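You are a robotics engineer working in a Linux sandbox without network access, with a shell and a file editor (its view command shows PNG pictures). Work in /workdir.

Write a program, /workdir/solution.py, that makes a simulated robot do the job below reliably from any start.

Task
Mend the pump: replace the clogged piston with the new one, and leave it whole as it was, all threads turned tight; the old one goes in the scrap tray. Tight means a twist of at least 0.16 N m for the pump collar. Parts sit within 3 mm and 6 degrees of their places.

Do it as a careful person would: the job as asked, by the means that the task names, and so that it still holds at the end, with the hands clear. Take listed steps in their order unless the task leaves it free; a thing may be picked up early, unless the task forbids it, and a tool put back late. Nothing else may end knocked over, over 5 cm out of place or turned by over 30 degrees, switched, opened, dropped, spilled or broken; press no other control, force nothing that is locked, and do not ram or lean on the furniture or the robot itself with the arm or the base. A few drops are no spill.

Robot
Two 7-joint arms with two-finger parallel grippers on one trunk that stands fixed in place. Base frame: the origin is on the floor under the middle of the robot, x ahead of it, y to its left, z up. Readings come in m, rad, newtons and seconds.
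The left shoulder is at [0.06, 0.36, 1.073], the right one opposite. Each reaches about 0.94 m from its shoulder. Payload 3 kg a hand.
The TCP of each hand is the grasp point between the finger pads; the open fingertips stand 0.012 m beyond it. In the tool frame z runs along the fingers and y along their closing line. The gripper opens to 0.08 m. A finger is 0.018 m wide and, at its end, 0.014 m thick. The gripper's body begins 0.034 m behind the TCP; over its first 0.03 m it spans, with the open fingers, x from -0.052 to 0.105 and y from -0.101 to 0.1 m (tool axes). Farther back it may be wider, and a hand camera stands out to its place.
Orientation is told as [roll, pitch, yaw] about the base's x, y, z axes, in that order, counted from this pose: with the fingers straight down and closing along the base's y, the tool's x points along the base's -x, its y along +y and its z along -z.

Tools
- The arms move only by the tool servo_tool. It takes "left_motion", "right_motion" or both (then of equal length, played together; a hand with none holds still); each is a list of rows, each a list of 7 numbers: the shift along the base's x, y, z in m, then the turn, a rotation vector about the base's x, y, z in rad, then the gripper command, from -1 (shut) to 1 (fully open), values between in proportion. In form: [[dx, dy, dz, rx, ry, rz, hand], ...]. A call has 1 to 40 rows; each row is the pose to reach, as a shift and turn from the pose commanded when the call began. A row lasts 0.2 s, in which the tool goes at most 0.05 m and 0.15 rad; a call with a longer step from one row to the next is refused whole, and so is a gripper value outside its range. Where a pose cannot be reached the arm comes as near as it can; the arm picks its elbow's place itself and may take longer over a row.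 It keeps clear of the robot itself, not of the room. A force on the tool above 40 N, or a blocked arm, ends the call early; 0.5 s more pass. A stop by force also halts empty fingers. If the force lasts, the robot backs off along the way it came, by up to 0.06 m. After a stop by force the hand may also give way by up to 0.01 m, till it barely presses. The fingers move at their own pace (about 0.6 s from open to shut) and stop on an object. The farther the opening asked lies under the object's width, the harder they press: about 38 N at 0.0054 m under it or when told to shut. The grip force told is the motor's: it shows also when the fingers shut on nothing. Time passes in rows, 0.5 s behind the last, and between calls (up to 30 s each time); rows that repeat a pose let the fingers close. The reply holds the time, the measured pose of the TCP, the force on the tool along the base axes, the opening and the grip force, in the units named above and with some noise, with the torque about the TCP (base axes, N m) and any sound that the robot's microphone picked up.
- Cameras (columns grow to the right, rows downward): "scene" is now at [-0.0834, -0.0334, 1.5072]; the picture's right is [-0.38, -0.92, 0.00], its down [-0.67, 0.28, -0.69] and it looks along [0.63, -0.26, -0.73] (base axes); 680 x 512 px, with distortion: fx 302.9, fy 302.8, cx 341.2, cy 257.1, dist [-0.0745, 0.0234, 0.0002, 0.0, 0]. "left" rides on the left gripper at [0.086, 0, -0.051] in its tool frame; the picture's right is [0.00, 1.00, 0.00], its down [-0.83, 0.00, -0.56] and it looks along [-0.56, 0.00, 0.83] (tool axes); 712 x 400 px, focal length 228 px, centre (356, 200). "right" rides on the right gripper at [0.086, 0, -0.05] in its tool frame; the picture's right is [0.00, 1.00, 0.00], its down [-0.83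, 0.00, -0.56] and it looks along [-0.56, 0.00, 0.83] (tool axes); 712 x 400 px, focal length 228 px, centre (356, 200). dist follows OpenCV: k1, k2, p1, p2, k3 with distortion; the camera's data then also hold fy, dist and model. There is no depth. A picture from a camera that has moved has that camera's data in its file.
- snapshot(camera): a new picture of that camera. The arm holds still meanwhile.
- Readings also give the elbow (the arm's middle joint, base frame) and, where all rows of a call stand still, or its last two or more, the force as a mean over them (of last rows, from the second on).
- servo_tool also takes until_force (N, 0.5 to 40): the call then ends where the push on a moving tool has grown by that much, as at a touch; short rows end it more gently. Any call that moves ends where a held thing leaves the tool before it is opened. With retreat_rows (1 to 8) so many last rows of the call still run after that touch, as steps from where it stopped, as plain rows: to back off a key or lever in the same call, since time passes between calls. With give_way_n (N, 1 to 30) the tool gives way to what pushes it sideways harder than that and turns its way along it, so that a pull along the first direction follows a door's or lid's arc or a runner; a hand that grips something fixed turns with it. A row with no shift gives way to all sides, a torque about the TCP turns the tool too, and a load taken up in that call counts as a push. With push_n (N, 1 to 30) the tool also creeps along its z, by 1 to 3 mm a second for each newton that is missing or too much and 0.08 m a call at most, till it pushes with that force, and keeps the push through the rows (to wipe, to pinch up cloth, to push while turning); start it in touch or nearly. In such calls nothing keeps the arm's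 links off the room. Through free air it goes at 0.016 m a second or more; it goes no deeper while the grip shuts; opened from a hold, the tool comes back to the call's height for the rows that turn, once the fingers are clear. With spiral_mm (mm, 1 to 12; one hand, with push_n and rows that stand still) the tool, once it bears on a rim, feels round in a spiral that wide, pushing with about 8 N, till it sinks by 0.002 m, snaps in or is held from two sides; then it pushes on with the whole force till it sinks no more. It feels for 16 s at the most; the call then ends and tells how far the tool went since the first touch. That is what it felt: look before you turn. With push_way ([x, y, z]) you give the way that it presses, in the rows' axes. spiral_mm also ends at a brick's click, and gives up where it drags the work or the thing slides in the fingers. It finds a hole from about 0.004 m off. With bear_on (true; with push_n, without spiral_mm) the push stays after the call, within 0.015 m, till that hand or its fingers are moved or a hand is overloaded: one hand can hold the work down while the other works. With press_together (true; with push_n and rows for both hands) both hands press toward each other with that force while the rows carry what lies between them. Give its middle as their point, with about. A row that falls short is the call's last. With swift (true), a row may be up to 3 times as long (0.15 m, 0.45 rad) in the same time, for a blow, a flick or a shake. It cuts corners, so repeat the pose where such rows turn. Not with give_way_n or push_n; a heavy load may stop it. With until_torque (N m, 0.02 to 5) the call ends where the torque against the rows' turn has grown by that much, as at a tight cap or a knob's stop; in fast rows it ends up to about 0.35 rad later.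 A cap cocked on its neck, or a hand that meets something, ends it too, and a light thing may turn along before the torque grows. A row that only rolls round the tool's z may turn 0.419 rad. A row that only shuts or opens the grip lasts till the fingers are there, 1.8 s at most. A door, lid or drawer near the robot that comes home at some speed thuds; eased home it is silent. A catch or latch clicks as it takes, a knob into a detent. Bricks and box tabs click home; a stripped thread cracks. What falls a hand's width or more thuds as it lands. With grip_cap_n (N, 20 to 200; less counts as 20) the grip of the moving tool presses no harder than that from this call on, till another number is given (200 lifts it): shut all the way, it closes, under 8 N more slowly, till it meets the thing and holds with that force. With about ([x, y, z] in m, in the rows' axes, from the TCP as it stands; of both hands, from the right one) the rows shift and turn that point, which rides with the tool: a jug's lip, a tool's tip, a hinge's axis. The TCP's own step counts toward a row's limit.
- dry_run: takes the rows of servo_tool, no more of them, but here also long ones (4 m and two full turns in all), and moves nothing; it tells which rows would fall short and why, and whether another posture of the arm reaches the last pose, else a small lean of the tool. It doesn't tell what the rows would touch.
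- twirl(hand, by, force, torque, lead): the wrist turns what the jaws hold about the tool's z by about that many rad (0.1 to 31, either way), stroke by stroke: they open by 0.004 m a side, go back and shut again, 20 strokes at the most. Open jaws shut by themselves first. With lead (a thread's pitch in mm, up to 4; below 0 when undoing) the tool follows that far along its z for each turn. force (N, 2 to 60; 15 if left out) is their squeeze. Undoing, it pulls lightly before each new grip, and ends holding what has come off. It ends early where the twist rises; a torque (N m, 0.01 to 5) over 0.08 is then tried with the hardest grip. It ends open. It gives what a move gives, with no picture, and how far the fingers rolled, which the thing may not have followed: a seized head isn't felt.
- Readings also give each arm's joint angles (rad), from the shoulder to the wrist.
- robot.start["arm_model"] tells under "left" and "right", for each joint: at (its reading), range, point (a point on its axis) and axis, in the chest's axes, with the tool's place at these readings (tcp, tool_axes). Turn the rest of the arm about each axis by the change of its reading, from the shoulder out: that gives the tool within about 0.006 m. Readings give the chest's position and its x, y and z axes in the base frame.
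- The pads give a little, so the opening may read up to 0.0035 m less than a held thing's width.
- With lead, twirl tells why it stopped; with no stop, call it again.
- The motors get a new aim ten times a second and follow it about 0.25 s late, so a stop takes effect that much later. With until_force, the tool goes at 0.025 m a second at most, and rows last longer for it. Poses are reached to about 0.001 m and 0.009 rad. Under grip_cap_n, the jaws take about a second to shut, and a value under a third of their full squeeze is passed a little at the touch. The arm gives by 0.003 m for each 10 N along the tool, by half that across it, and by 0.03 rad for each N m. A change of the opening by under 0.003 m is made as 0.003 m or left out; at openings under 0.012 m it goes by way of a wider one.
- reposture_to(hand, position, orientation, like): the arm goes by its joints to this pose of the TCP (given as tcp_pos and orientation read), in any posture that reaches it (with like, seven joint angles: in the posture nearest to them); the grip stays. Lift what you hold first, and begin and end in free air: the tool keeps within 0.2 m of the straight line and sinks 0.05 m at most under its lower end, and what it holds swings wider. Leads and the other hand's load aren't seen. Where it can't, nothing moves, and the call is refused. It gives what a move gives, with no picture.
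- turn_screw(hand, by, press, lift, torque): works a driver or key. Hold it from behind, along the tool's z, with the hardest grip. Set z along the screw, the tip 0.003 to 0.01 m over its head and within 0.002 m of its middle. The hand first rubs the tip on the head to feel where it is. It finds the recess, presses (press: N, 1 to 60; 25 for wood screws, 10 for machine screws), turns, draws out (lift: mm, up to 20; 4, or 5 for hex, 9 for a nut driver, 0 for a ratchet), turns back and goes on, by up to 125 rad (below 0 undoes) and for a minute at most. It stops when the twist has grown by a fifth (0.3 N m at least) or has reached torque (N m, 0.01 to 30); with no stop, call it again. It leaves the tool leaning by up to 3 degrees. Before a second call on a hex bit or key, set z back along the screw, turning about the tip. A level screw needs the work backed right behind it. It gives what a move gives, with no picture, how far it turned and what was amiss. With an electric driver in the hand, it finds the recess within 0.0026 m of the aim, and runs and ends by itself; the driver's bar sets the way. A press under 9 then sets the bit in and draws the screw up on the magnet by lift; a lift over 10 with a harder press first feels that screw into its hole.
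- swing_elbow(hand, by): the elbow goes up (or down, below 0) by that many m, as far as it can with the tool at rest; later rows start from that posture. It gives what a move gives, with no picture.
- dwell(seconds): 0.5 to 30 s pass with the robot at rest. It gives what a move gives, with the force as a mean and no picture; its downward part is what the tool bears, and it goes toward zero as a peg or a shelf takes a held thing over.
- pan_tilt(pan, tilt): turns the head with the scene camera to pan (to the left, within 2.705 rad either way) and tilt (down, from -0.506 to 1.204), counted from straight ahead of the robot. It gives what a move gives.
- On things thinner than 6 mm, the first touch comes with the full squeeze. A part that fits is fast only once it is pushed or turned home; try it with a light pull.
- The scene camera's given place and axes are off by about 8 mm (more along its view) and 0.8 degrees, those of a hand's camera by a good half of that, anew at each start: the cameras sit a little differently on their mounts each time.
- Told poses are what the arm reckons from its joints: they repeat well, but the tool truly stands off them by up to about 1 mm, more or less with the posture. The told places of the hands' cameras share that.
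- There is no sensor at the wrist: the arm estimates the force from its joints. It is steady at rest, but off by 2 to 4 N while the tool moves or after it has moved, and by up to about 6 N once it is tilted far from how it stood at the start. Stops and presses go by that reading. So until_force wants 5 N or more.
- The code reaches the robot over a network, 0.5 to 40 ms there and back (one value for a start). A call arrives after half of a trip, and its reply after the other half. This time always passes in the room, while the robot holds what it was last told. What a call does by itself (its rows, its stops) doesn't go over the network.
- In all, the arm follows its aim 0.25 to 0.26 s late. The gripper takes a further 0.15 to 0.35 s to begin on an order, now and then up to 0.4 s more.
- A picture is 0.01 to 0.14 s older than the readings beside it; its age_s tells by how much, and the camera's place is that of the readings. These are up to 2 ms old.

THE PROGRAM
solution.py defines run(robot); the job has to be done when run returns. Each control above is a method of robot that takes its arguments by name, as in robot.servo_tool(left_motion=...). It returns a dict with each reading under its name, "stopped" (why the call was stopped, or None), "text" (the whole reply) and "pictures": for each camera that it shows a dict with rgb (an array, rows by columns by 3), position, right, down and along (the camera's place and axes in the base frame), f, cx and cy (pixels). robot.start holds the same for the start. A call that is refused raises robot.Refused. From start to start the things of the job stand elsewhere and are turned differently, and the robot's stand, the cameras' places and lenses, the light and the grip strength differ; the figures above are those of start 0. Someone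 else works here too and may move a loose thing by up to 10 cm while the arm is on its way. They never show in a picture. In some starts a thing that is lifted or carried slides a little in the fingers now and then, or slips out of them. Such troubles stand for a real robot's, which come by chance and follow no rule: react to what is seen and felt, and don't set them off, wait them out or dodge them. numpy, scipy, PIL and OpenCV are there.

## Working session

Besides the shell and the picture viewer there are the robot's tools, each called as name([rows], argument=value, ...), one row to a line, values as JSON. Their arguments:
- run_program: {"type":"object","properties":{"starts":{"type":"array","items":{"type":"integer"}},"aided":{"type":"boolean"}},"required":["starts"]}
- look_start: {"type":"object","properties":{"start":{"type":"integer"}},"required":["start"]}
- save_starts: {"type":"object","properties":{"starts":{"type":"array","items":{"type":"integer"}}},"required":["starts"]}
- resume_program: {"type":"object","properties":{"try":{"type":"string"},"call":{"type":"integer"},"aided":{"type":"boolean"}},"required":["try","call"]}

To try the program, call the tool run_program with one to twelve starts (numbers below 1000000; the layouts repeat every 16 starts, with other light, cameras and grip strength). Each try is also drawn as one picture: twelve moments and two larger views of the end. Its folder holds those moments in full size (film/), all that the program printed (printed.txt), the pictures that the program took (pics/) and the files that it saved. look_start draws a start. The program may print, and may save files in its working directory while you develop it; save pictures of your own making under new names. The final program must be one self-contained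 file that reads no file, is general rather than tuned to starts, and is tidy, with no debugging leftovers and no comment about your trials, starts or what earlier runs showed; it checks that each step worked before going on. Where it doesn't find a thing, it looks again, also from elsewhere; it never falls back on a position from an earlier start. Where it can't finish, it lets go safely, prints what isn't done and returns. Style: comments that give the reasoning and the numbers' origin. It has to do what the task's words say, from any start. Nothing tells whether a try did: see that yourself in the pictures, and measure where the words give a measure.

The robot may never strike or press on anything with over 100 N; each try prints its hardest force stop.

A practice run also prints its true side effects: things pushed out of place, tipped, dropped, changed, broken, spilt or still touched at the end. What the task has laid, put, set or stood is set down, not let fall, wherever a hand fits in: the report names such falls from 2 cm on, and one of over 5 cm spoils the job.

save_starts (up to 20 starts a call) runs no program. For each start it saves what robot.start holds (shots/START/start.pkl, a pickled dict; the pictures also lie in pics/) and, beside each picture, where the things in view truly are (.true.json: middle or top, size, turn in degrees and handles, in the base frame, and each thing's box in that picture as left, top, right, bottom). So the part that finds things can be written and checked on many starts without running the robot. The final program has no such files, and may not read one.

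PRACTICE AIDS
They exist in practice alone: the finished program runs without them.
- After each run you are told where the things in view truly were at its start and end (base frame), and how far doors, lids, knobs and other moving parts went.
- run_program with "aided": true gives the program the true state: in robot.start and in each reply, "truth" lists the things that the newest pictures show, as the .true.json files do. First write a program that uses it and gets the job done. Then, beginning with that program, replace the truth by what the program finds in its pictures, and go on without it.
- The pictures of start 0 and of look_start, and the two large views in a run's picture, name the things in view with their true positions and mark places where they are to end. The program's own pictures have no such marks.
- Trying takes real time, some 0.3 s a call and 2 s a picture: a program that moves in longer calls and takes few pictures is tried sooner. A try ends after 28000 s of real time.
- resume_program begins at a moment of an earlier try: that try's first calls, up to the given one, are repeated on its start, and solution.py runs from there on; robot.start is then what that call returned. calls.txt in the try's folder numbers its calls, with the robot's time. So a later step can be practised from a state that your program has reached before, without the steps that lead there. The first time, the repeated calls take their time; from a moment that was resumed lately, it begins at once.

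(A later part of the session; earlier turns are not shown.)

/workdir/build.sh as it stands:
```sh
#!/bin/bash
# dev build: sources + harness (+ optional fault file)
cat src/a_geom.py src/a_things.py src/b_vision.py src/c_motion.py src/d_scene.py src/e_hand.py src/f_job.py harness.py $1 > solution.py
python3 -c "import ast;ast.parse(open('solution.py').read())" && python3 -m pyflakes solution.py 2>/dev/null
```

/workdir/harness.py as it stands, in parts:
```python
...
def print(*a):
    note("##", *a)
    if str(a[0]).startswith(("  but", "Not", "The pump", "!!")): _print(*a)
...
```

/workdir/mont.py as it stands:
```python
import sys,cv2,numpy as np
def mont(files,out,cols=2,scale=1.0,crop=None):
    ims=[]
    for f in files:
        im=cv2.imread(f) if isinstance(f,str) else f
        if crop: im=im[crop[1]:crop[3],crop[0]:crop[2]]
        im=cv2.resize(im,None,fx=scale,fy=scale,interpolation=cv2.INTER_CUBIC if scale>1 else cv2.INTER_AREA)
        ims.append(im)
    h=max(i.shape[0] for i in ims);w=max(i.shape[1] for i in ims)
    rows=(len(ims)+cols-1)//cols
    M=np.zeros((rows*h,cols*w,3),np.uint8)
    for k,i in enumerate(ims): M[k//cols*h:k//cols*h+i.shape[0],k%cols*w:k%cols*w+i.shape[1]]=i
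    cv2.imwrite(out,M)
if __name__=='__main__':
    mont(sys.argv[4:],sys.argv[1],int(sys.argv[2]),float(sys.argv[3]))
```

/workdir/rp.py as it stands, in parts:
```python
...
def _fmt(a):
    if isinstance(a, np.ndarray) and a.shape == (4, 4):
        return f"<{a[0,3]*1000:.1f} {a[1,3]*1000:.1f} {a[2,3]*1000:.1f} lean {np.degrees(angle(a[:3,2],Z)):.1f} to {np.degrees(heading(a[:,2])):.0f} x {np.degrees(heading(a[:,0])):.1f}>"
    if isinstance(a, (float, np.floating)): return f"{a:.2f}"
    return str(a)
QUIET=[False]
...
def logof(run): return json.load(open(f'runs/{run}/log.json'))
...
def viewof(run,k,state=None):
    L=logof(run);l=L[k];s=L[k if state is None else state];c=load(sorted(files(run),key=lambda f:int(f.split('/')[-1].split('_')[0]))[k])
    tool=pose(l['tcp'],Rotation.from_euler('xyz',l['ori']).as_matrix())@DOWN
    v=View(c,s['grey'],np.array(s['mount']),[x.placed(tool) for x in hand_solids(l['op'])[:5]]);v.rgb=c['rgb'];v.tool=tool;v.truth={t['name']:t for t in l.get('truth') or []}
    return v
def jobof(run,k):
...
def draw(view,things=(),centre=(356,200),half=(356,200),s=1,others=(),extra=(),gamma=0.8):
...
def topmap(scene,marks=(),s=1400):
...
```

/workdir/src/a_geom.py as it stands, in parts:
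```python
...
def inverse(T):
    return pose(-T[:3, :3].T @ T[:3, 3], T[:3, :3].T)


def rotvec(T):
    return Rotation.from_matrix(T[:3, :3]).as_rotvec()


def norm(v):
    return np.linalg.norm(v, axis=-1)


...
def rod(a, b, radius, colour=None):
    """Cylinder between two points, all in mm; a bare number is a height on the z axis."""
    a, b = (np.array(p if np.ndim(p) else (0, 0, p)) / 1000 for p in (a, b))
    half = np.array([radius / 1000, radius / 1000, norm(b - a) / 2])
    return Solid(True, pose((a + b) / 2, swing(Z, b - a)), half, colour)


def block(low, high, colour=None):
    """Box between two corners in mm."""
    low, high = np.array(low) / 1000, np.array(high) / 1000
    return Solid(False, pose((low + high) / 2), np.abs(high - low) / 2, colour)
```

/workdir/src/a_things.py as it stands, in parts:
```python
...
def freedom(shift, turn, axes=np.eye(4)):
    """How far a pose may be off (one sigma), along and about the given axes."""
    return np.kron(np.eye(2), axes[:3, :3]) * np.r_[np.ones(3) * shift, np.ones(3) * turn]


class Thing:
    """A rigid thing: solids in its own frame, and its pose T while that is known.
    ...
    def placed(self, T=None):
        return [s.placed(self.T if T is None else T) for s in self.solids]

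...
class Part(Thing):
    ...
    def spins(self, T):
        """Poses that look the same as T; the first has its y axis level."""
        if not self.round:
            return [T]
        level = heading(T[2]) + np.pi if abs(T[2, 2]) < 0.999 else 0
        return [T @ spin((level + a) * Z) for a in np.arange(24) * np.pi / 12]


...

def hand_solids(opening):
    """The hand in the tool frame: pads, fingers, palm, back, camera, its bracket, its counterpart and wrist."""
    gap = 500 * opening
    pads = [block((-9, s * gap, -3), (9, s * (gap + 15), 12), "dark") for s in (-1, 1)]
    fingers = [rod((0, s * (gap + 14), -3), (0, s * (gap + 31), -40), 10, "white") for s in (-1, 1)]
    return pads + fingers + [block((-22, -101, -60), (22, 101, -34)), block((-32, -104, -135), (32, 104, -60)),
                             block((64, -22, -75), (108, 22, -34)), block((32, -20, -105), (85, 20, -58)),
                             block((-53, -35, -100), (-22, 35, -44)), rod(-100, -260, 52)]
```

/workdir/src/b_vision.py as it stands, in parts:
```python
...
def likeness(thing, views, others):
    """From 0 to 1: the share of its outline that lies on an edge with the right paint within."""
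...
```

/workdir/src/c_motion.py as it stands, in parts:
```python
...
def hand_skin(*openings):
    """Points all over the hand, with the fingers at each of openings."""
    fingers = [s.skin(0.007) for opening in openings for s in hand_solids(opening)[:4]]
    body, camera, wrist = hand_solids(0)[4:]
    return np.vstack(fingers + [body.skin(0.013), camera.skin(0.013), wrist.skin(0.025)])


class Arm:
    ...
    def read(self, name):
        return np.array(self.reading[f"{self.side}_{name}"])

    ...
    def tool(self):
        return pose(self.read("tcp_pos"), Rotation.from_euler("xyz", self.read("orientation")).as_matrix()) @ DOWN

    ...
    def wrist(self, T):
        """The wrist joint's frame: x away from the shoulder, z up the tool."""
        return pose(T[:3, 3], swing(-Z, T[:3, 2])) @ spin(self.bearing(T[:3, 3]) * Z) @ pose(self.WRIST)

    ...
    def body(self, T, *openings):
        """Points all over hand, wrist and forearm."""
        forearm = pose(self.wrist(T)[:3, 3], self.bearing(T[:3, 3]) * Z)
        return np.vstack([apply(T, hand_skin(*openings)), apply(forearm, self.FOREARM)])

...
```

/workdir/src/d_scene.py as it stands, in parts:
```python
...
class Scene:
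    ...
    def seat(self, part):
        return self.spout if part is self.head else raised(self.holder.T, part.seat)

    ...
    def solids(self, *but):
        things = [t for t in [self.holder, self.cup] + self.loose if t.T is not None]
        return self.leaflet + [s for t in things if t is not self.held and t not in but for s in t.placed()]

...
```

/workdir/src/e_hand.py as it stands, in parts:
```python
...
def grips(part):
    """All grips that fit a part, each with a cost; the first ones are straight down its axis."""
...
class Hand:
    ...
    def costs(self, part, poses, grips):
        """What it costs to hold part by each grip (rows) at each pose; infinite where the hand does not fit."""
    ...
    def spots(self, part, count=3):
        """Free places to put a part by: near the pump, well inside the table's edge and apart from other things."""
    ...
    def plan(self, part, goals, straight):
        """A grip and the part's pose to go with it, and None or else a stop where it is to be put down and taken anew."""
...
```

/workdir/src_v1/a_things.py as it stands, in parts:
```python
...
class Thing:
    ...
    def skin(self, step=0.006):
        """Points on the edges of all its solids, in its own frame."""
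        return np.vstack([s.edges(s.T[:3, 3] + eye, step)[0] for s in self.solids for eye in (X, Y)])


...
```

```bash
cd /workdir && cat src/f_job.py src/harness.py; cat rp.py notes.py
```

```text
# ----------------------------------------------------------------------------
# The job. The next step follows from where the parts were last seen, so after
# a slip or a miss the work goes on from whatever state things are in.
# ----------------------------------------------------------------------------
class Job:
    STROKE = 4.8  # rad: one turn of the wrist, with 0.3 rad to spare at either end of its range
    TWIST = 0.5  # N m: the 0.16 asked for, and more than twice the reading's noise of 0.12 on top

    def __init__(self, robot):
        self.robot, self.arm = robot, Arm(robot, "right")
        self.scene = Scene(robot, self.arm)
        self.hand = Hand(self.scene)
        self.tight = self.snapped = self.inspected = False

    def clear_left_arm(self):
        """The right arm does all the work; the left one waits high up on its own side."""
        left = Arm(self.robot, "left")
        left.shift(max(0, 1.2 - left.tool[2, 3]) * Z)
        left.shift((0.4, 0.5, 1.2) - left.tool[:3, 3])

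    def next_step(self):
        """What is to be done now, in words, and the method that does it."""
        scene = self.scene
        if scene.holder.T is None or scene.places is None:
            return "find the pump", scene.find_pump
        if scene.held:
            return f"put the {scene.held.name} by", self.hand.put_by
        if any(thing.T is None for thing in scene.loose):
            return "find the parts", scene.find_things
        new_is_in = scene.on_pump(scene.new)
        if scene.on_pump(scene.head) and not (new_is_in and self.tight):
            return "take the head off", self.take_off_head
        if scene.on_pump(scene.collar) and not new_is_in:
            return "unscrew the collar", self.unscrew_collar
        if not scene.in_tray(scene.old):
            return "put the clogged piston in the tray", self.scrap_old_piston
        if not new_is_in:
            return "put the new piston in", self.insert_new_piston
        if not scene.on_pump(scene.collar):
            return "put the collar on", self.put_on_collar
        if not self.tight:
            return "tighten the collar", self.tighten_collar
        if not (self.snapped and self.is_home(scene.head)):
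            return "press the head on", self.press_on_head
        if not self.inspected:
            return "look the work over", self.inspect
        return None

    def is_home(self, part):
        """Within the 3 mm and 6 degrees asked for, less what the pictures may be off."""
        off = inverse(self.scene.seat(part)) @ part.T
        turned = angle(off[:3, 2], Z) if part.round else norm(rotvec(off))
        note("home", part.name, 1000 * off[:3, 3], np.degrees(turned))
        return norm(off[:3, 3]) < 0.0025 and turned < np.radians(5)

    def take_off_head(self):
        scene = self.scene
        self.snapped = False
        self.hand.fetch(scene.head, [scene.head.T], straight=True)

    def feel_piston_top(self):
        """Height of the TCP at which the palm rests on the piston, which is as low as it gets round the collar."""
        scene, arm = self.scene, self.arm
        top = scene.foot + (scene.new.seat + PISTON_LENGTH - PALM) * Z
        arm.fingers(FULLY_OPEN)
        scene.travel(arm.facing(top + 0.06 * Z, np.mean(arm.YAWS)))
        if not scene.check(scene.collar, [scene.look()]):
            raise Mishap("the collar is not on the barrel")
        arm.move(arm.facing(top + 0.012 * Z, np.mean(arm.YAWS)), 0.01)
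        arm.shift(-0.017 * Z, step=0.002, until_force=5)
        note("palm", 1000 * (arm.tool[2, 3] - top[2]))
        if arm.tool[2, 3] > top[2] + 0.006:
            raise Mishap("the hand does not get down to the collar")
        height = arm.tool[2, 3]
        arm.shift(0.003 * Z)
        return height

    def take_collar(self, height, yaw):
        """Grip the collar on the barrel afresh, with the wrist at yaw."""
        arm, place = self.arm, np.r_[self.scene.foot[:2], height]
        arm.fingers(self.scene.collar.width + 0.015)
        arm.shift(roll=yaw + arm.bearing(place) - arm.split(arm.tool)[6])
        arm.move(arm.facing(place, yaw))
        self.hand.close_on(self.scene.collar)

    def unscrew_collar(self):
        scene, arm, collar = self.scene, self.arm, self.scene.collar
        self.tight = False
        height = self.feel_piston_top() + 0.0015
        for _ in range(7):  # four strokes are enough if the jaws do not slip
            self.take_collar(height, np.mean(arm.YAWS) - self.STROKE / 2)
            arm.shift(PITCH * self.STROKE / (2 * np.pi) * Z, self.STROKE)
            # A pull of 4 mm, which is 13 N if the thread still holds: a free collar follows it.
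            before = arm.tool[2, 3]
            arm.shift(0.004 * Z, step=0.002)
            note("pull", 1000 * (arm.tool[2, 3] - before))
            if arm.tool[2, 3] - before > 0.0025 and not arm.shift(0.01 * Z, step=0.003, until_force=12):
                scene.held, scene.grip = collar, raised(DOWN, collar.holds[0])
                arm.shift(0.045 * Z, step=0.006)
                return
            arm.shift((before - arm.tool[2, 3] - 0.002) * Z)
        raise Mishap("the collar does not come off")

    def scrap_old_piston(self):
        scene, hand, old = self.scene, self.hand, self.scene.old

        def goals():
            floor = apply(scene.tray.T, TRAY_FLOOR * Z)
            ways = heading(scene.tray.T[:, 0]) + np.arange(8) * np.pi / 4
            return [T for R in hand.resting(old, [floor], old.rests, ways) for T in old.spins(R)]

        hand.fetch(old, goals())
        # It waits over the rim while the tray is checked, which someone may have moved.
        for _ in range(3):
            before, goal = scene.tray.T, hand.carry(goals(), 0.045)
            if not scene.check(scene.tray, [scene.look()]):
                scene.find(scene.tray, scene.survey(scene.foot))
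                if scene.tray.T is None:
                    break
            if norm((scene.tray.T - before)[:2, 3]) < 0.01:
                return hand.set_down(goal)
        raise Mishap("the tray is not where it was")

    def insert_new_piston(self):
        scene, hand, new = self.scene, self.hand, self.scene.new
        goals = new.spins(scene.seat(new))
        hand.fetch(new, goals)
        over = RIM - new.seat + 0.006
        for _ in range(3):
            goal = hand.carry(goals, over + 0.006)
            if hand.lower(goal, over) < 0.004:
                return hand.let_go()
            self.arm.shift(0.008 * Z)
        raise Mishap("the new piston does not go into the barrel")

    def piston_tip(self):
        return apply(self.scene.new.T, PISTON_LENGTH * Z)

    def put_on_collar(self):
        scene, hand, arm, collar = self.scene, self.hand, self.arm, self.scene.collar
        self.tight = False
        loose = raised(scene.seat(collar), 3 * PITCH)
        hand.fetch(collar, collar.spins(loose), straight=True)
        over = self.piston_tip()[2] - loose[2, 3] + 0.006
        for _ in range(3):
            goal = hand.carry(collar.spins(loose), over + 0.008)
            # First the hole over the piston's tip, which may lean; then down on to the barrel.
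            threaded = nudged(goal, self.piston_tip() - (COLLAR_HEIGHT + 0.003) * Z - goal[:3, 3])
            arm.move(raised(threaded @ scene.grip, COLLAR_HEIGHT), 0.01)
            if not arm.move(threaded @ scene.grip, 0.003, until_force=6) and hand.lower(goal, 0.018) < 0.003:
                return hand.let_go()
            arm.shift(0.01 * Z)
        raise Mishap("the collar does not go on to the barrel")

    def tighten_collar(self):
        scene, arm, collar = self.scene, self.arm, self.scene.collar
        palm, lead = self.feel_piston_top(), PITCH * self.STROKE / (2 * np.pi)
        first = np.mean(arm.YAWS) + self.STROKE / 2
        # Quick strokes till 2 mm short of the seat, as they cannot stop at once; the rest gently.
        to_go = min(collar.T[2, 3] - scene.seat(collar)[2, 3], 3 * PITCH)
        for _ in range(int((to_go - 0.002) / lead)):
            self.take_collar(palm + lead + 0.0015, first)
            if arm.shift(-(lead + 0.0007) * Z, -self.STROKE, until_torque=0.4):
                break
        for _ in range(5):
            self.take_collar(palm + PITCH + 0.001, first)
            stopped = arm.heed(self.robot.twirl(hand="right", by=6, force=30, lead=1000 * PITCH, torque=self.TWIST))
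            arm.gap = FULLY_OPEN
            # The proof: with the deepest, hardest grip a further turn is stopped by the twist.
            if stopped:
                self.take_collar(palm + 0.001, np.mean(arm.YAWS))
                self.tight = arm.shift(roll=-0.3, pace=0.02, until_torque=self.TWIST)
                note("proof", self.tight, arm.read("wrist_torque"))
                if self.tight:
                    break
        collar.T = scene.seat(collar)
        arm.fingers(collar.gap)
        arm.shift(self.hand.HOVER * Z, step=0.01)
        if not (scene.check(collar, [scene.look()]) and self.is_home(collar) and self.tight):
            self.unscrew_collar()  # it has gone on crooked: off with it, and on again

    def press_on_head(self):
        scene, hand, arm, head = self.scene, self.hand, self.arm, self.scene.head
        self.snapped = self.inspected = False
        hand.fetch(head, [scene.spout], straight=True)
        over = self.piston_tip()[2] - scene.spout[2, 3] + 0.005
        for _ in range(3):
            goal = hand.carry([scene.spout], over + 0.008)
            goal = nudged(goal, (self.piston_tip() - goal[:3, 3]) * (1, 1, 0))
            # With the tip in its socket it stops 2 mm short of home; beside the socket, 11 mm.
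            if hand.lower(goal, over) < 0.006:
                for force in 22, 30:
                    arm.shift(-0.014 * Z, step=0.002, until_force=force)
                    self.snapped = "snap" in arm.reading["text"]
                    note("pressed", self.snapped, 1000 * (arm.tool - goal @ scene.grip)[:3, 3], arm.read("contact_force"))
                    if self.snapped:
                        break
                    arm.shift(0.008 * Z)
                return hand.let_go()
            arm.shift(0.008 * Z)
        raise Mishap("the head does not go on to the piston")

    def inspect(self):
        self.scene.find_things()
        self.inspected = True

    def recover(self):
        """After a mishap: rise clear, and forget the place of a part that is no longer held."""
        scene, arm = self.scene, self.arm
        part = scene.held
        if part and arm.read("opening") < part.width - 0.0045:
            part.T = scene.held = None
        if not scene.held:
            arm.fingers(max(arm.gap, float(arm.read("opening")) + 0.02))
        arm.shift(0.05 * Z, step=0.01)
        if not scene.held:
            scene.find_things()

    def work(self):
        self.clear_left_arm()
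        troubled = False
        for _ in range(45):  # 12 steps if nothing goes wrong
            step = ("get clear", self.recover) if troubled else self.next_step()
            if step is None:
                return
            try:
                print(step[0])
                step[1]()
                troubled = False
            except Mishap as what:
                print("  but:", what)
                troubled = True
        raise Stuck("too many goes have failed")

    def withdraw(self):
        """Set down what is still held, and take the hand well clear."""
        arm = self.arm
        if self.scene.held:
            try:
                self.hand.put_by()
            except (Mishap, Stuck):
                arm.shift(-0.25 * Z, step=0.01, until_force=5)
        arm.fingers(FULLY_OPEN)
        arm.shift(max(0, 1.12 - arm.tool[2, 3]) * Z)


def run(robot):
    job = Job(robot)
    try:
        job.work()
        print("The pump is mended and the clogged piston is in the scrap tray.")
    except (Stuck, robot.Refused) as why:
        print(f"Not finished, because {why}. Still to do: {job.next_step()[0]}, and all after it.")
    job.withdraw()
# offline replay helpers
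for _f in ('a_geom','a_things','b_vision','c_motion','d_scene','e_hand','f_job'): exec(open(f'/workdir/src/{_f}.py').read())
import json,glob,time
from vt import load
from mont import mont
np.set_printoptions(precision=2,suppress=True,linewidth=220)
def _fmt(a):
    if isinstance(a, np.ndarray) and a.shape == (4, 4):
        return f"<{a[0,3]*1000:.1f} {a[1,3]*1000:.1f} {a[2,3]*1000:.1f} lean {np.degrees(angle(a[:3,2],Z)):.1f} to {np.degrees(heading(a[:,2])):.0f} x {np.degrees(heading(a[:,0])):.1f}>"
    if isinstance(a, (float, np.floating)): return f"{a:.2f}"
    return str(a)
QUIET=[False]
def note(*a):
    if not QUIET[0]: print(*map(_fmt,a))
class Fake:
    def dry_run(s,**k): return {'text':'ok'}
def logof(run): return json.load(open(f'runs/{run}/log.json'))
def files(run): return sorted(f for f in glob.glob(f'runs/{run}/pics/*.png') if not f.split('/')[-1].startswith('000'))
def viewof(run,k,state=None):
    L=logof(run);l=L[k];s=L[k if state is None else state];c=load(sorted(files(run),key=lambda f:int(f.split('/')[-1].split('_')[0]))[k])
    tool=pose(l['tcp'],Rotation.from_euler('xyz',l['ori']).as_matrix())@DOWN
    v=View(c,s['grey'],np.array(s['mount']),[x.placed(tool) for x in hand_solids(l['op'])[:5]]);v.rgb=c['rgb'];v.tool=tool;v.truth={t['name']:t for t in l.get('truth') or []}
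    return v
def jobof(run,k):
    l=logof(run)[k];r=Fake();r.start={'right_tcp_pos':l['tcp'],'right_orientation':l['ori'],'right_opening':l['op']}
    j=Job(r);s=j.scene
    for t in [s.holder,s.cup]+s.loose:
        T=l['things'][t.name];t.T=None if T is None else np.array(T)
        if t.name==l['held']: s.held=t;s.grip=np.array(l['grip'])
    s.leaflet=[Solid(False,np.array(T),np.array(h),None) for T,h in l['leaflet']]
    s.grey=l['grey'];s.mount=np.array(l['mount'])
    try: z=np.load(f'runs/{run}/table.npz');s.places,s.room=z['places'],z['room']
    except: pass
    s.spout=s.holder.T@pose(.132*Z,-np.pi/2*Z) if s.holder.T is not None else None
    s.look=lambda:viewof(run,k)
    return j
def draw(view,things=(),centre=(356,200),half=(356,200),s=1,others=(),extra=(),gamma=0.8):
    u,v=view.project(np.array(centre)) if len(centre)==3 else centre
    hx,hy=(half,half) if np.isscalar(half) else half
    u0,v0=int(u-hx),int(v-hy)
    M=np.array([[s,0,-s*u0+(s-1)/2],[0,s,-s*v0+(s-1)/2]],float)
    im=cv2.warpAffine((255*(view.rgb[:,:,::-1]/255.)**gamma).astype(np.uint8),M,(int(2*hx*s),int(2*hy*s)),flags=cv2.INTER_CUBIC)
    def dots(uv,col):
        for p in uv@M[:,:2].T+M[:,2]:
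            if np.abs(p).max()<1e4: cv2.circle(im,(int(p[0]*16),int(p[1]*16)),20 if s>1.5 else 12,col,-1,cv2.LINE_AA,4)
    things=[t for t in things if t.T is not None]
    for t in things:
        rest=[x for o in things if o is not t for x in o.placed()]+list(others)
        P,uv,n,pa=outline(view,t.placed(),rest)
        if not len(P): continue
        off,cl=find_edges(view,uv,n,pa,2);g=(cl>0.25)&(np.abs(off)<1.2)
        dots(uv[g],(0,255,0));dots(uv[~g],(0,0,255))
    for x in extra: dots(view.project(x.edges(view.eye,0.004)[0]),(0,255,255))
    return im
def topmap(scene,marks=(),s=1400):
    P=apply(scene.holder.T,grid(np.arange(-.45,.4,1/s*1.0),np.arange(-.25,.25,1/s),(0,)));nx=len(np.arange(-.45,.4,1/s))
    H=Relief(scene.foot,scene.solids(),0).under(P)-scene.foot[2]
    q=apply(inverse(scene.holder.T),P);room=scene.room.reshape(200,160)[np.clip(((q[:,0]+.5)/.005+.5).astype(int),0,199),np.clip(((q[:,1]+.4)/.005+.5).astype(int),0,159)]
    im=np.where((room>0)[:,None],np.array([200,150,170]),np.array([60,60,60]));im=np.where((H>.001)[:,None],np.clip(np.c_[H*0+40,H*1500+60,255-H*600],0,255),im).astype(np.uint8).reshape(nx,-1,3).transpose(1,0,2)[::-1].copy()
    for k,m in enumerate(marks):
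        q=apply(inverse(scene.holder.T),m);cv2.putText(im,str(k),(int((q[0]+.45)*s)-5,int((.25-q[1])*s)+5),0,.6,(255,255,255),2)
    return im
import sys,re,glob
# usage: nt.py run-prefix [regex]
for d in sorted(glob.glob(f'runs/{sys.argv[1]}*')):
    print('==',d)
    try: L=open(d+'/notes.txt').read().split('\n')
    except: continue
    for l in L:
        if len(sys.argv)<3 or re.search(sys.argv[2],l): print(l[:int(sys.argv[3]) if len(sys.argv)>3 else 190])cat: src/harness.py: No such file or directory
```

```bash
cd /workdir && cat harness.py; cat t15.py t13.py t14.py mont.py; ls runs; cat start0/pics/000_scene.json | head -50
```

```text
# ---- development harness (not part of the final program) ----
import json, time, pickle
np.set_printoptions(precision=2, suppress=True, linewidth=250)
_LOG, _NOTES, _R = [], open("notes.txt", "w"), {}
def _fmt(a):
    if isinstance(a, np.ndarray) and a.shape == (4, 4):
        return f"<{a[0,3]*1000:.1f} {a[1,3]*1000:.1f} {a[2,3]*1000:.1f} lean {np.degrees(angle(a[:3,2],Z)):.1f} to {np.degrees(heading(a[:,2])):.0f} x {np.degrees(heading(a[:,0])):.1f}>"
    if isinstance(a, (float, np.floating)): return f"{a:.2f}"
    return str(a)
def note(*a):
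    j = _R.get("job")
    _NOTES.write(f"{j.arm.reading['time_s'] if j else 0:6.1f} p{len(_LOG)-1:<3}" + " ".join(map(_fmt, a)) + "\n"); _NOTES.flush()
_print = print
def print(*a):
    note("##", *a)
    if str(a[0]).startswith(("  but", "Not", "The pump", "!!")): _print(*a)
_init = Job.__init__
def _i(self, robot): _init(self, robot); _R["job"] = self
Job.__init__ = _i
_look = Scene.look
def _l(self):
    class Spy:
        def snapshot(s, **k):
            s.rep = robot.snapshot(**k); return s.rep
    robot = self.robot; self.robot = spy = Spy()
    try: v = _look(self)
    finally: self.robot = robot
    rd = self.arm.reading
    _LOG.append(dict(tag=str(len(_LOG)), t=rd["time_s"], tcp=rd["right_tcp_pos"], ori=rd["right_orientation"], op=rd["right_opening"], q=rd["right_joint angles"], truth=spy.rep.get("truth"),
        grey=None if self.grey is None else self.grey.tolist(), mount=self.mount.tolist(), held=self.held and self.held.name, grip=None if self.grip is None else self.grip.tolist(),
        things={t.name: None if t.T is None else t.T.tolist() for t in [self.holder, self.cup] + self.loose}, leaflet=[(s.T.tolist(), s.half.tolist()) for s in self.leaflet]))
    json.dump(_LOG, open("log.json", "w"))
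    if self.places is not None: np.savez("table.npz", places=self.places, room=self.room)
    return v
Scene.look = _l
_heed = Arm.heed
def _h(self, reply):
    for l in reply["text"].split("\n"):
        if any(k in l for k in ("heard", "out of reach", "passed its", "left the tool", "blocked", "rolled")): note(">", l[:150])
    return _heed(self, reply)
Arm.heed = _h
exec(open('rp.py').read())
H=json.load(open('runs/018_start0/hand.json'));ims=[]
for (T,op),f in zip(H,files('018_start0')):
    c=load(f);v=View(c,np.zeros(3),np.eye(4),[]);v.rgb=c['rgb'];T=np.array(T)
    ims.append(draw(v,(),apply(T,(0,0,-.06)),(70,55),5,extra=[s.placed(T) for s in hand_solids(op)[4:9]] if len(ims) in (0,2) else [],gamma=.6))
mont([ims[0],ims[2],ims[3],ims[4]],'v/a.png',2)
exec(open('rp.py').read())
ims=[]
for run,k in (('017_start1',-1),('017_start3',-1),('017_start13',-1),('017_start8',12)):
    j=jobof(run,k);s=j.scene
    print(run,inverse(s.holder.T)@s.leaflet[0].T@np.r_[0,-.155,.1,1],s.leaflet[0].half,np.degrees(angle(s.leaflet[0].T[:3,1],Z)))
    ims.append(topmap(s,j.hand.spots(s.collar,5),800))
    ims.append(draw(viewof(run,k),s.loose+[s.holder],extra=s.leaflet))
mont(ims,'v/a.png',2)
exec(open('rp.py').read())
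NM={'head':'pump head','collar':'pump collar','clogged piston':'clogged piston','new piston':'new piston'}
MID={'head':(.02,0,.012),'collar':(0,0,.01),'clogged piston':(0,0,.0425),'new piston':(0,0,.0425)}
for run,ks in (('017_start12',range(17,23)),('017_start8',(24,25,26,29,30,34,39,40))):
    L=logof(run);C=np.array([t for t in L[9]['truth'] if t['name']=='pump collar'][0]['centre']);off=np.array(L[10]['things']['holder'])[:3,3]-np.r_[C[:2],.74];off[2]=0
    for k in ks:
        l=L[k];t=[t for t in l['truth'] if t['name']==NM[l['held']]][0];tool=pose(l['tcp'],Rotation.from_euler('xyz',l['ori']).as_matrix())@DOWN
        T=tool@inverse(np.array(l['grip']))
        print(run,k,l['held'],'true-believed (tool axes)',1000*(np.array(t['centre'])+off-apply(T,MID[l['held']]))@tool[:3,:3],'tilt true',t['tilt'],'bel %.1f'%np.degrees(angle(T[:3,2],Z)))
ims=[draw(viewof('017_start12',k),(),(356,230),(170,170),1.3) for k in (17,18,19)]+[draw(viewof('017_start8',k),(),(356,230),(170,170),1.3) for k in (24,25,39)]
mont(ims,'v/a.png',3)
import sys,cv2,numpy as np
def mont(files,out,cols=2,scale=1.0,crop=None):
    ims=[]
    for f in files:
        im=cv2.imread(f) if isinstance(f,str) else f
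        if crop: im=im[crop[1]:crop[3],crop[0]:crop[2]]
        im=cv2.resize(im,None,fx=scale,fy=scale,interpolation=cv2.INTER_CUBIC if scale>1 else cv2.INTER_AREA)
        ims.append(im)
    h=max(i.shape[0] for i in ims);w=max(i.shape[1] for i in ims)
    rows=(len(ims)+cols-1)//cols
    M=np.zeros((rows*h,cols*w,3),np.uint8)
    for k,i in enumerate(ims): M[k//cols*h:k//cols*h+i.shape[0],k%cols*w:k%cols*w+i.shape[1]]=i
    cv2.imwrite(out,M)
if __name__=='__main__':
    mont(sys.argv[4:],sys.argv[1],int(sys.argv[2]),float(sys.argv[3]))
002_start1
003_start0
004_start0
005_start0
006_start0
007_start0
008_start0
009_start0
010_start0
011_start0
012_start3
013_start1
013_start10
013_start12
013_start2
013_start5
013_start8
014_start13
016_start0
017_start1
017_start12
017_start13
017_start3
017_start5
017_start8
018_start0
{"position": [-0.0834, -0.0334, 1.5072], "right": [-0.3833, -0.9236, 0.0], "down": [-0.6711, 0.2785, -0.687], "along": [0.6345, -0.2633, -0.7266], "f": 302.9, "cx": 341.2, "cy": 257.1, "fy": 302.8, "dist": [-0.0745, 0.0234, 0.0002, 0.0, 0], "model": "radial", "age_s": 0.097}
```

View /workdir/start0/pics/000_scene.png

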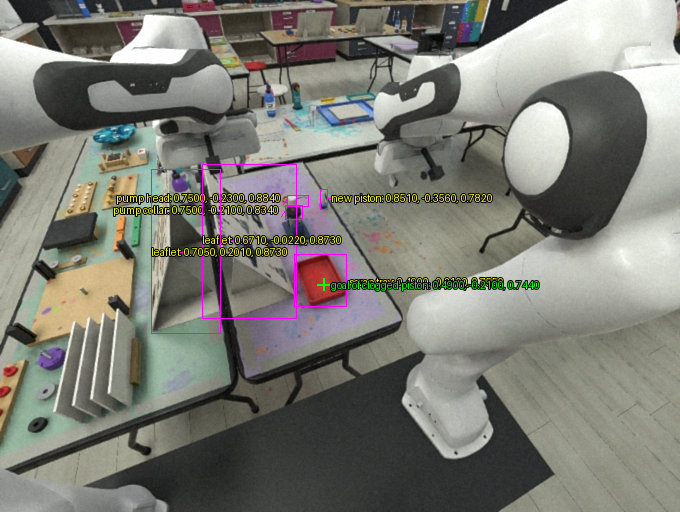

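```bash
cd /workdir && python3 - <<'E'
import re
p='src/a_things.py';s=open(p).read()
i=s.index('def hand_solids')
s=s[:i]+'''def hand_solids(opening):
    """The hand in the tool frame: pads, fingers, palm, back, camera, its bracket, a lug opposite, and wrist."""
    gap = 500 * opening
    pads = [block((-9, s * gap, -3), (9, s * (gap + 15), 12), "dark") for s in (-1, 1)]
    fingers = [rod((0, s * (gap + 14), -3), (0, s * (gap + 31), -40), 10, "white") for s in (-1, 1)]
    return pads + fingers + [block((-22, -101, -60), (22, 101, -34)), block((-32, -104, -135), (32, 104, -60)),
                             block((68, -17, -72), (107, 17, -35)), block((32, -17, -105), (85, 17, -58)),
                             block((-53, -18, -100), (-22, 18, -42)), rod(-100, -260, 52)]
'''
open(p,'w').write(s)
p='src/c_motion.py';s=open(p).read()
s=s.replace('''    body, camera, wrist = hand_solids(0)[4:]
    return np.vstack(fingers + [body.skin(0.013), camera.skin(0.013), wrist.skin(0.025)])''','''    *body, wrist = hand_solids(0)[4:]
    return np.vstack(fingers + [s.skin(0.012) for s in body] + [wrist.skin(0.025)])''')
open(p,'w').write(s)
E
python3 t15.py && ./build.sh
```

```text
(no output)
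```

View /workdir/v/a.png

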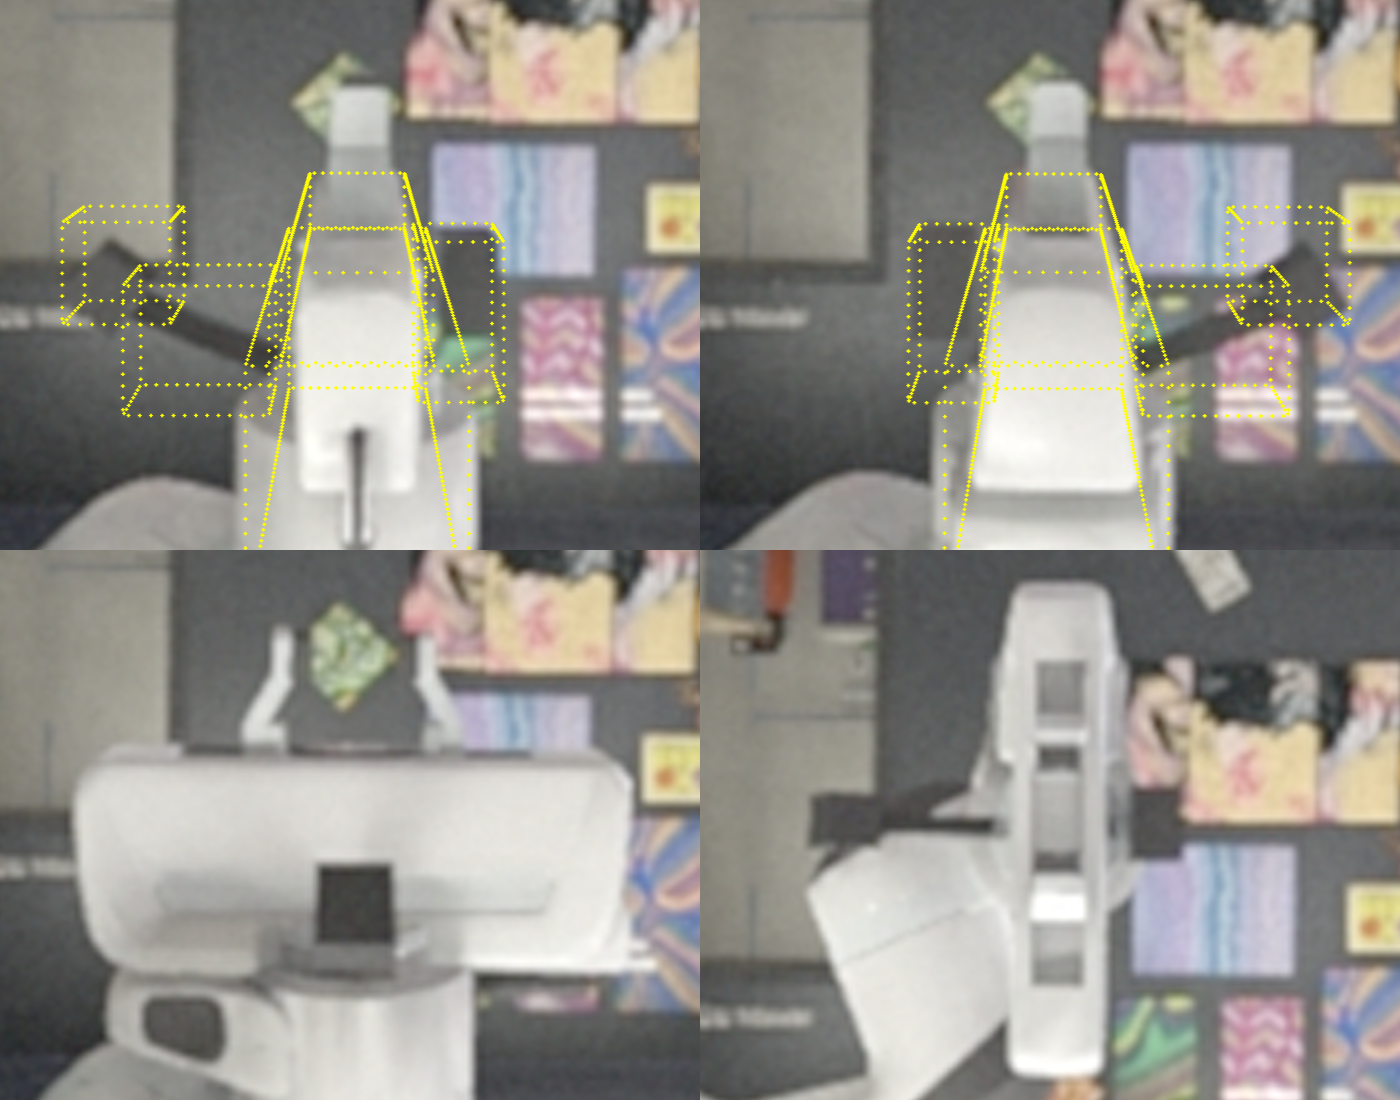

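```bash
cd /workdir && cat > t16.py <<'E'
exec(open('rp.py').read())
for run,k in (('017_start3',-1),('017_start13',-1)):
    j=jobof(run,k);s=j.scene;h=j.hand
    print(run,_fmt(s.holder.T),_fmt(s.new.T),_fmt(inverse(s.holder.T)@s.new.T), len(h.grips[s.new]))
    t=time.time()
    try:
        r=h.plan(s.new,s.new.spins(s.seat(s.new)),False);print('ok',_fmt(r[1]@r[0]),r[2] and _fmt(r[2][0]))
    except Stuck as e: print(e)
    first=h.costs(s.new,s.new.spins(s.new.T),h.grips[s.new]);print('feasible',np.isfinite(first).sum(),time.time()-t)
ims=[]
for run,k in (('017_start3',-1),('017_start13',-1)):
    j=jobof(run,k);s=j.scene
    ims.append(topmap(s,j.hand.spots(s.new,8),800))
    ims.append(draw(viewof(run,k),s.loose+[s.holder],extra=s.leaflet))
mont(ims,'v/a.png',2)
E
python3 t16.py
```

```text
017_start3 <701.0 -109.4 742.0 lean 0.0 to 0 x 0.2> <834.1 -166.7 757.1 lean 98.3 to 81 x -99.0> <132.9 -57.8 15.1 lean 98.3 to 81 x -99.2> 155
stops [inf inf inf inf inf inf inf inf inf inf inf inf inf] [0.02  inf  inf  inf  inf 0.03  inf  inf 0.    inf  inf  inf  inf]
the hand finds no way to take the new piston as it lies
feasible 0 4.882918357849121
017_start13 <699.1 -9.4 742.7 lean 0.0 to 0 x 0.3> <836.0 -22.4 756.7 lean 88.6 to 180 x 172.1> <136.9 -13.8 14.1 lean 88.6 to 180 x 171.8> 155
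stops [inf inf inf inf inf inf inf inf inf inf inf inf inf inf inf] [0.    inf  inf  inf  inf 0.02  inf  inf  inf  inf 0.    inf  inf  inf  inf]
the hand finds no way to take the new piston as it lies
feasible 0 5.467814922332764
```

View /workdir/v/a.png

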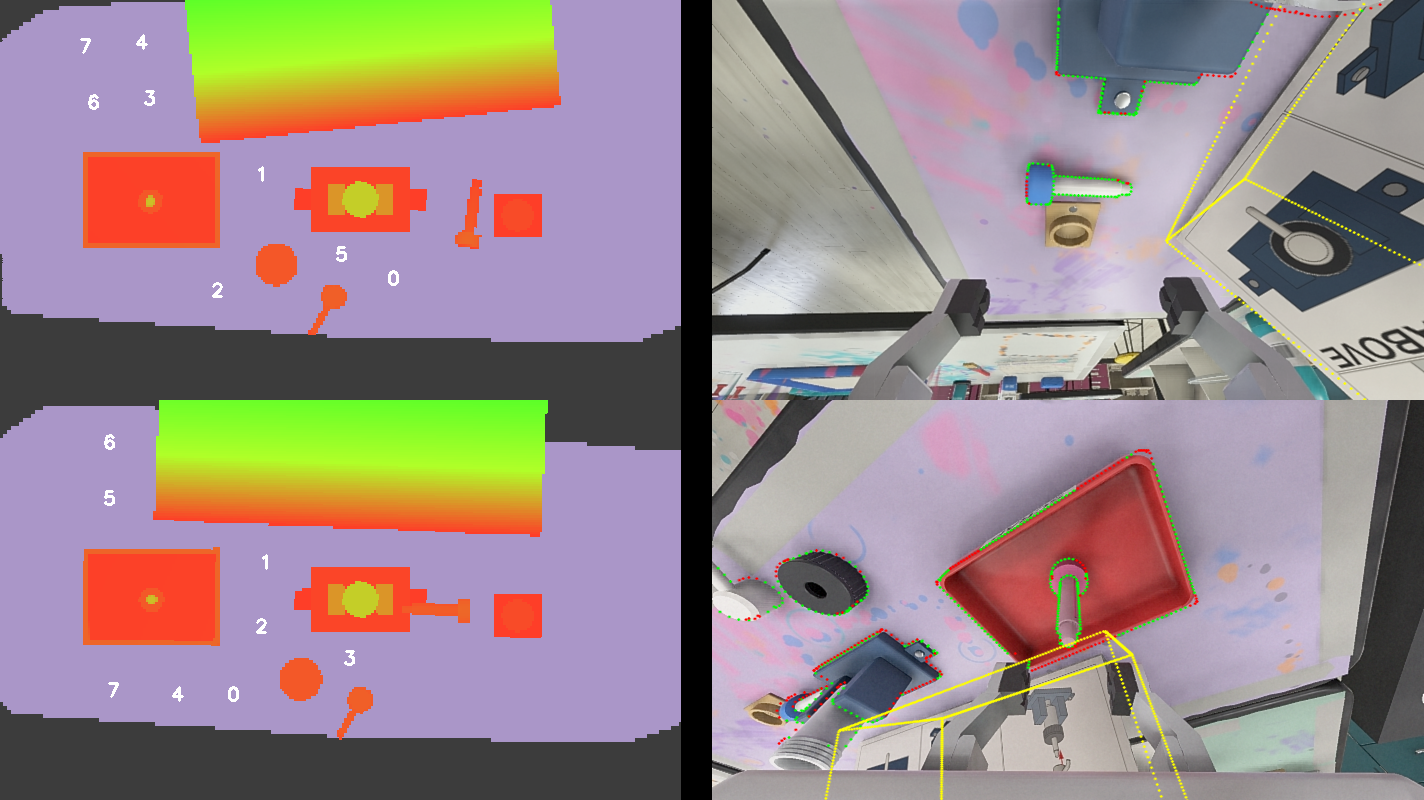

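```bash
cd /workdir && cat > t17.py <<'E'
exec(open('rp.py').read())
QUIET[0]=True
NM={'head':'pump head','collar':'pump collar','clogged piston':'clogged piston','new piston':'new piston'}
for run in ('016_start0','017_start5','017_start8','017_start12'):
    L=logof(run)
    C=np.array([t for t in L[9]['truth'] if t['name']=='pump collar'][0]['centre'])
    print(run,'pump believed-true',1000*(np.array(L[12]['things']['holder'])[:3,3]-np.r_[C[:2],.74]))
    for k,l in enumerate(L):
        if not l['held'] or l['held']=='clogged piston': continue
        j=jobof(run,k);s=j.scene;tool=j.arm.tool
        if norm((tool[:3,3]-s.foot)[:2])>0.02: continue
        v=viewof(run,k);H=s.holder.T;s.held.T=tool@inverse(s.grip)
        oth=s.solids(s.holder)+s.held.placed()
        fit({s.holder:freedom((.001,.001,0),0.0)},[v],oth,(5,3,2,2))
        d=1000*(s.holder.T-H)[:3,3]@tool[:3,:3];lk=likeness(s.holder,[v],oth);s.holder.T=H
        load=Thing('x',s.held.placed(inverse(s.grip)));oth=s.solids();out=[]
        for fr in (freedom((.0002,.0004,.004),.003,tool),freedom((0.004, 0.001, 0.004), (0.02, 0.15, 0.02), tool)):
            load.T=tool;fit({load:fr},[v],oth,(20,12,8,6,4,3,2));out+=['%.2f'%likeness(load,[v],oth),1000*(inverse(tool)@load.T)[:3,3],'%.1f'%np.degrees(rotvec(inverse(tool)@load.T)[1])]
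        print(' ',k,l['held'][:6],'holder',d[:2],'%.2f'%lk,'| tight',*out[:3],'| free',*out[3:])
E
python3 t17.py; python3 notes.py 017_start3 'left the tool|##' 120 | tail -8; ls runs/017_start3; cat runs/017_start3/printed.txt
```

```text
016_start0 pump believed-true [-0.15 -0.9   1.9 ]
  38 new pi holder [-0.44  0.24] 0.79 | tight 0.64 [ 0.07 -0.51  0.86] 0.0 | free 0.65 [ 1.54 -0.46  0.32] -1.0
 128.6 p13 ## put the collar by
 143.5 p15 ## put the clogged piston in the tray
 168.1 p19 ## put the new piston in
 181.6 p20 > stopped in row 6 (right hand): the held thing left the tool; the commanded pose is now the measured one
 183.2 p20 ##   but: stopped in row 6 (right hand): the held thing left the tool; the commanded pose is now the measured
 183.2 p20 ## get clear
 222.7 p27 ## put the new piston in
 222.7 p27 ## Not finished, because the hand finds no way to take the new piston as it lies. Still to do: put the new pi
calls.txt
film
film.png
log.json
notes.txt
pics
printed.txt
solution.py
table.npz
  but: stopped in row 6 (right hand): the held thing left the tool; the commanded pose is now the measured one
Not finished, because the hand finds no way to take the new piston as it lies. Still to do: put the new piston in, and all after it.Traceback (most recent call last):
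  File "/workdir/t17.py", line 12, in <module>
    v=viewof(run,k);H=s.holder.T;s.held.T=tool@inverse(s.grip)
  File "<string>", line 20, in viewof
TypeError: 'Thing' object is not callable
```

```bash
cd /workdir && sed -i 's/load=Thing/ld=Thing/; s/load\.T/ld.T/g; s/{load:/{ld:/; s/likeness(load/likeness(ld/' t17.py && python3 t17.py
```

```text
016_start0 pump believed-true [-0.15 -0.9   1.9 ]
  38 new pi holder [-0.44  0.24] 0.79 | tight 0.64 [ 0.07 -0.51  0.86] 0.0 | free 0.65 [ 1.54 -0.46  0.32] -1.0
  41 collar holder [-0.47  0.06] 0.86 | tight 0.58 [ 0.31 -0.53 -1.01] -0.1 | free 0.72 [ 1.31 -0.9  -1.53] 0.1
  46 head holder [0.28 0.5 ] 0.60 | tight 0.73 [0.22 0.21 0.15] -0.0 | free 0.73 [ 0.59  0.23 -0.06] -0.0
017_start5 pump believed-true [-0.85 -0.78  1.87]
  21 new pi holder [-0.45 -0.04] 0.86 | tight 0.52 [-0.07  0.49  0.32] -0.1 | free 0.52 [ 0.28  0.53 -0.6 ] 0.0
  24 collar holder [-0.61 -0.25] 0.87 | tight 0.83 [-0.22  0.21 -1.72] 0.0 | free 0.82 [-1.03  0.32 -1.58] 0.6
  29 head holder [-0.21  0.03] 0.73 | tight 0.65 [-0.08  0.65 -0.74] 0.0 | free 0.54 [ 0.16  0.73 -2.88] -2.2
017_start8 pump believed-true [ 0.83 -0.05  3.22]
  21 new pi holder [-0.78  0.11] 0.87 | tight 0.52 [-0.06 -0.44 -1.39] -0.0 | free 0.51 [-0.63 -0.4  -0.94] 0.1
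  24 collar holder [-0.58  0.29] 0.87 | tight 0.62 [-0.21  0.06 -1.13] 0.0 | free 0.63 [-0.8  -0.04 -1.21] 1.0
  25 collar holder [-0.63 -0.12] 0.84 | tight 0.34 [ 0.02 -0.    0.81] 0.0 | free 0.63 [-0.36 -0.68 -0.62] 4.3
  29 collar holder [-0.53 -0.21] 0.86 | tight 0.42 [ 0.26 -0.58 -0.5 ] -0.1 | free 0.55 [ 0.97 -0.44 -1.29] 0.9
  30 collar holder [-0.41 -0.06] 0.87 | tight 0.37 [ 0.01 -0.08  1.23] 0.0 | free 0.59 [-0.64  0.05  0.31] 3.6
  34 collar holder [-0.6  -0.14] 0.86 | tight 0.52 [-0.17 -0.26 -1.59] 0.0 | free 0.54 [-0.47 -0.51 -1.67] 0.7
  39 head holder [-0.46 -0.23] 0.61 | tight 0.77 [ 0.21 -0.78 -0.31] -0.0 | free 0.74 [ 0.61 -0.83 -0.64] -0.6
  40 head holder [-0.43 -0.05] 0.68 | tight 0.65 [-0.19  0.05  0.12] 0.0 | free 0.68 [-0.14  0.07 -0.52] -0.6
017_start12 pump believed-true [-0.75 -0.93  1.71]
  29 new pi holder [-0.18  0.2 ] 0.89 | tight 0.77 [0.12 0.55 1.04] 0.1 | free 0.79 [ 1.68  0.56 -0.02] -0.4
  32 collar holder [-0.19  0.3 ] 0.90 | tight 0.76 [ 0.23  0.08 -0.3 ] -0.0 | free 0.76 [ 0.85  0.02 -0.95] 0.5
  37 head holder [-0.37  0.13] 0.82 | tight 0.76 [-0.04  0.71  0.07] 0.0 | free 0.80 [-0.03  0.7   0.32] 0.5
```

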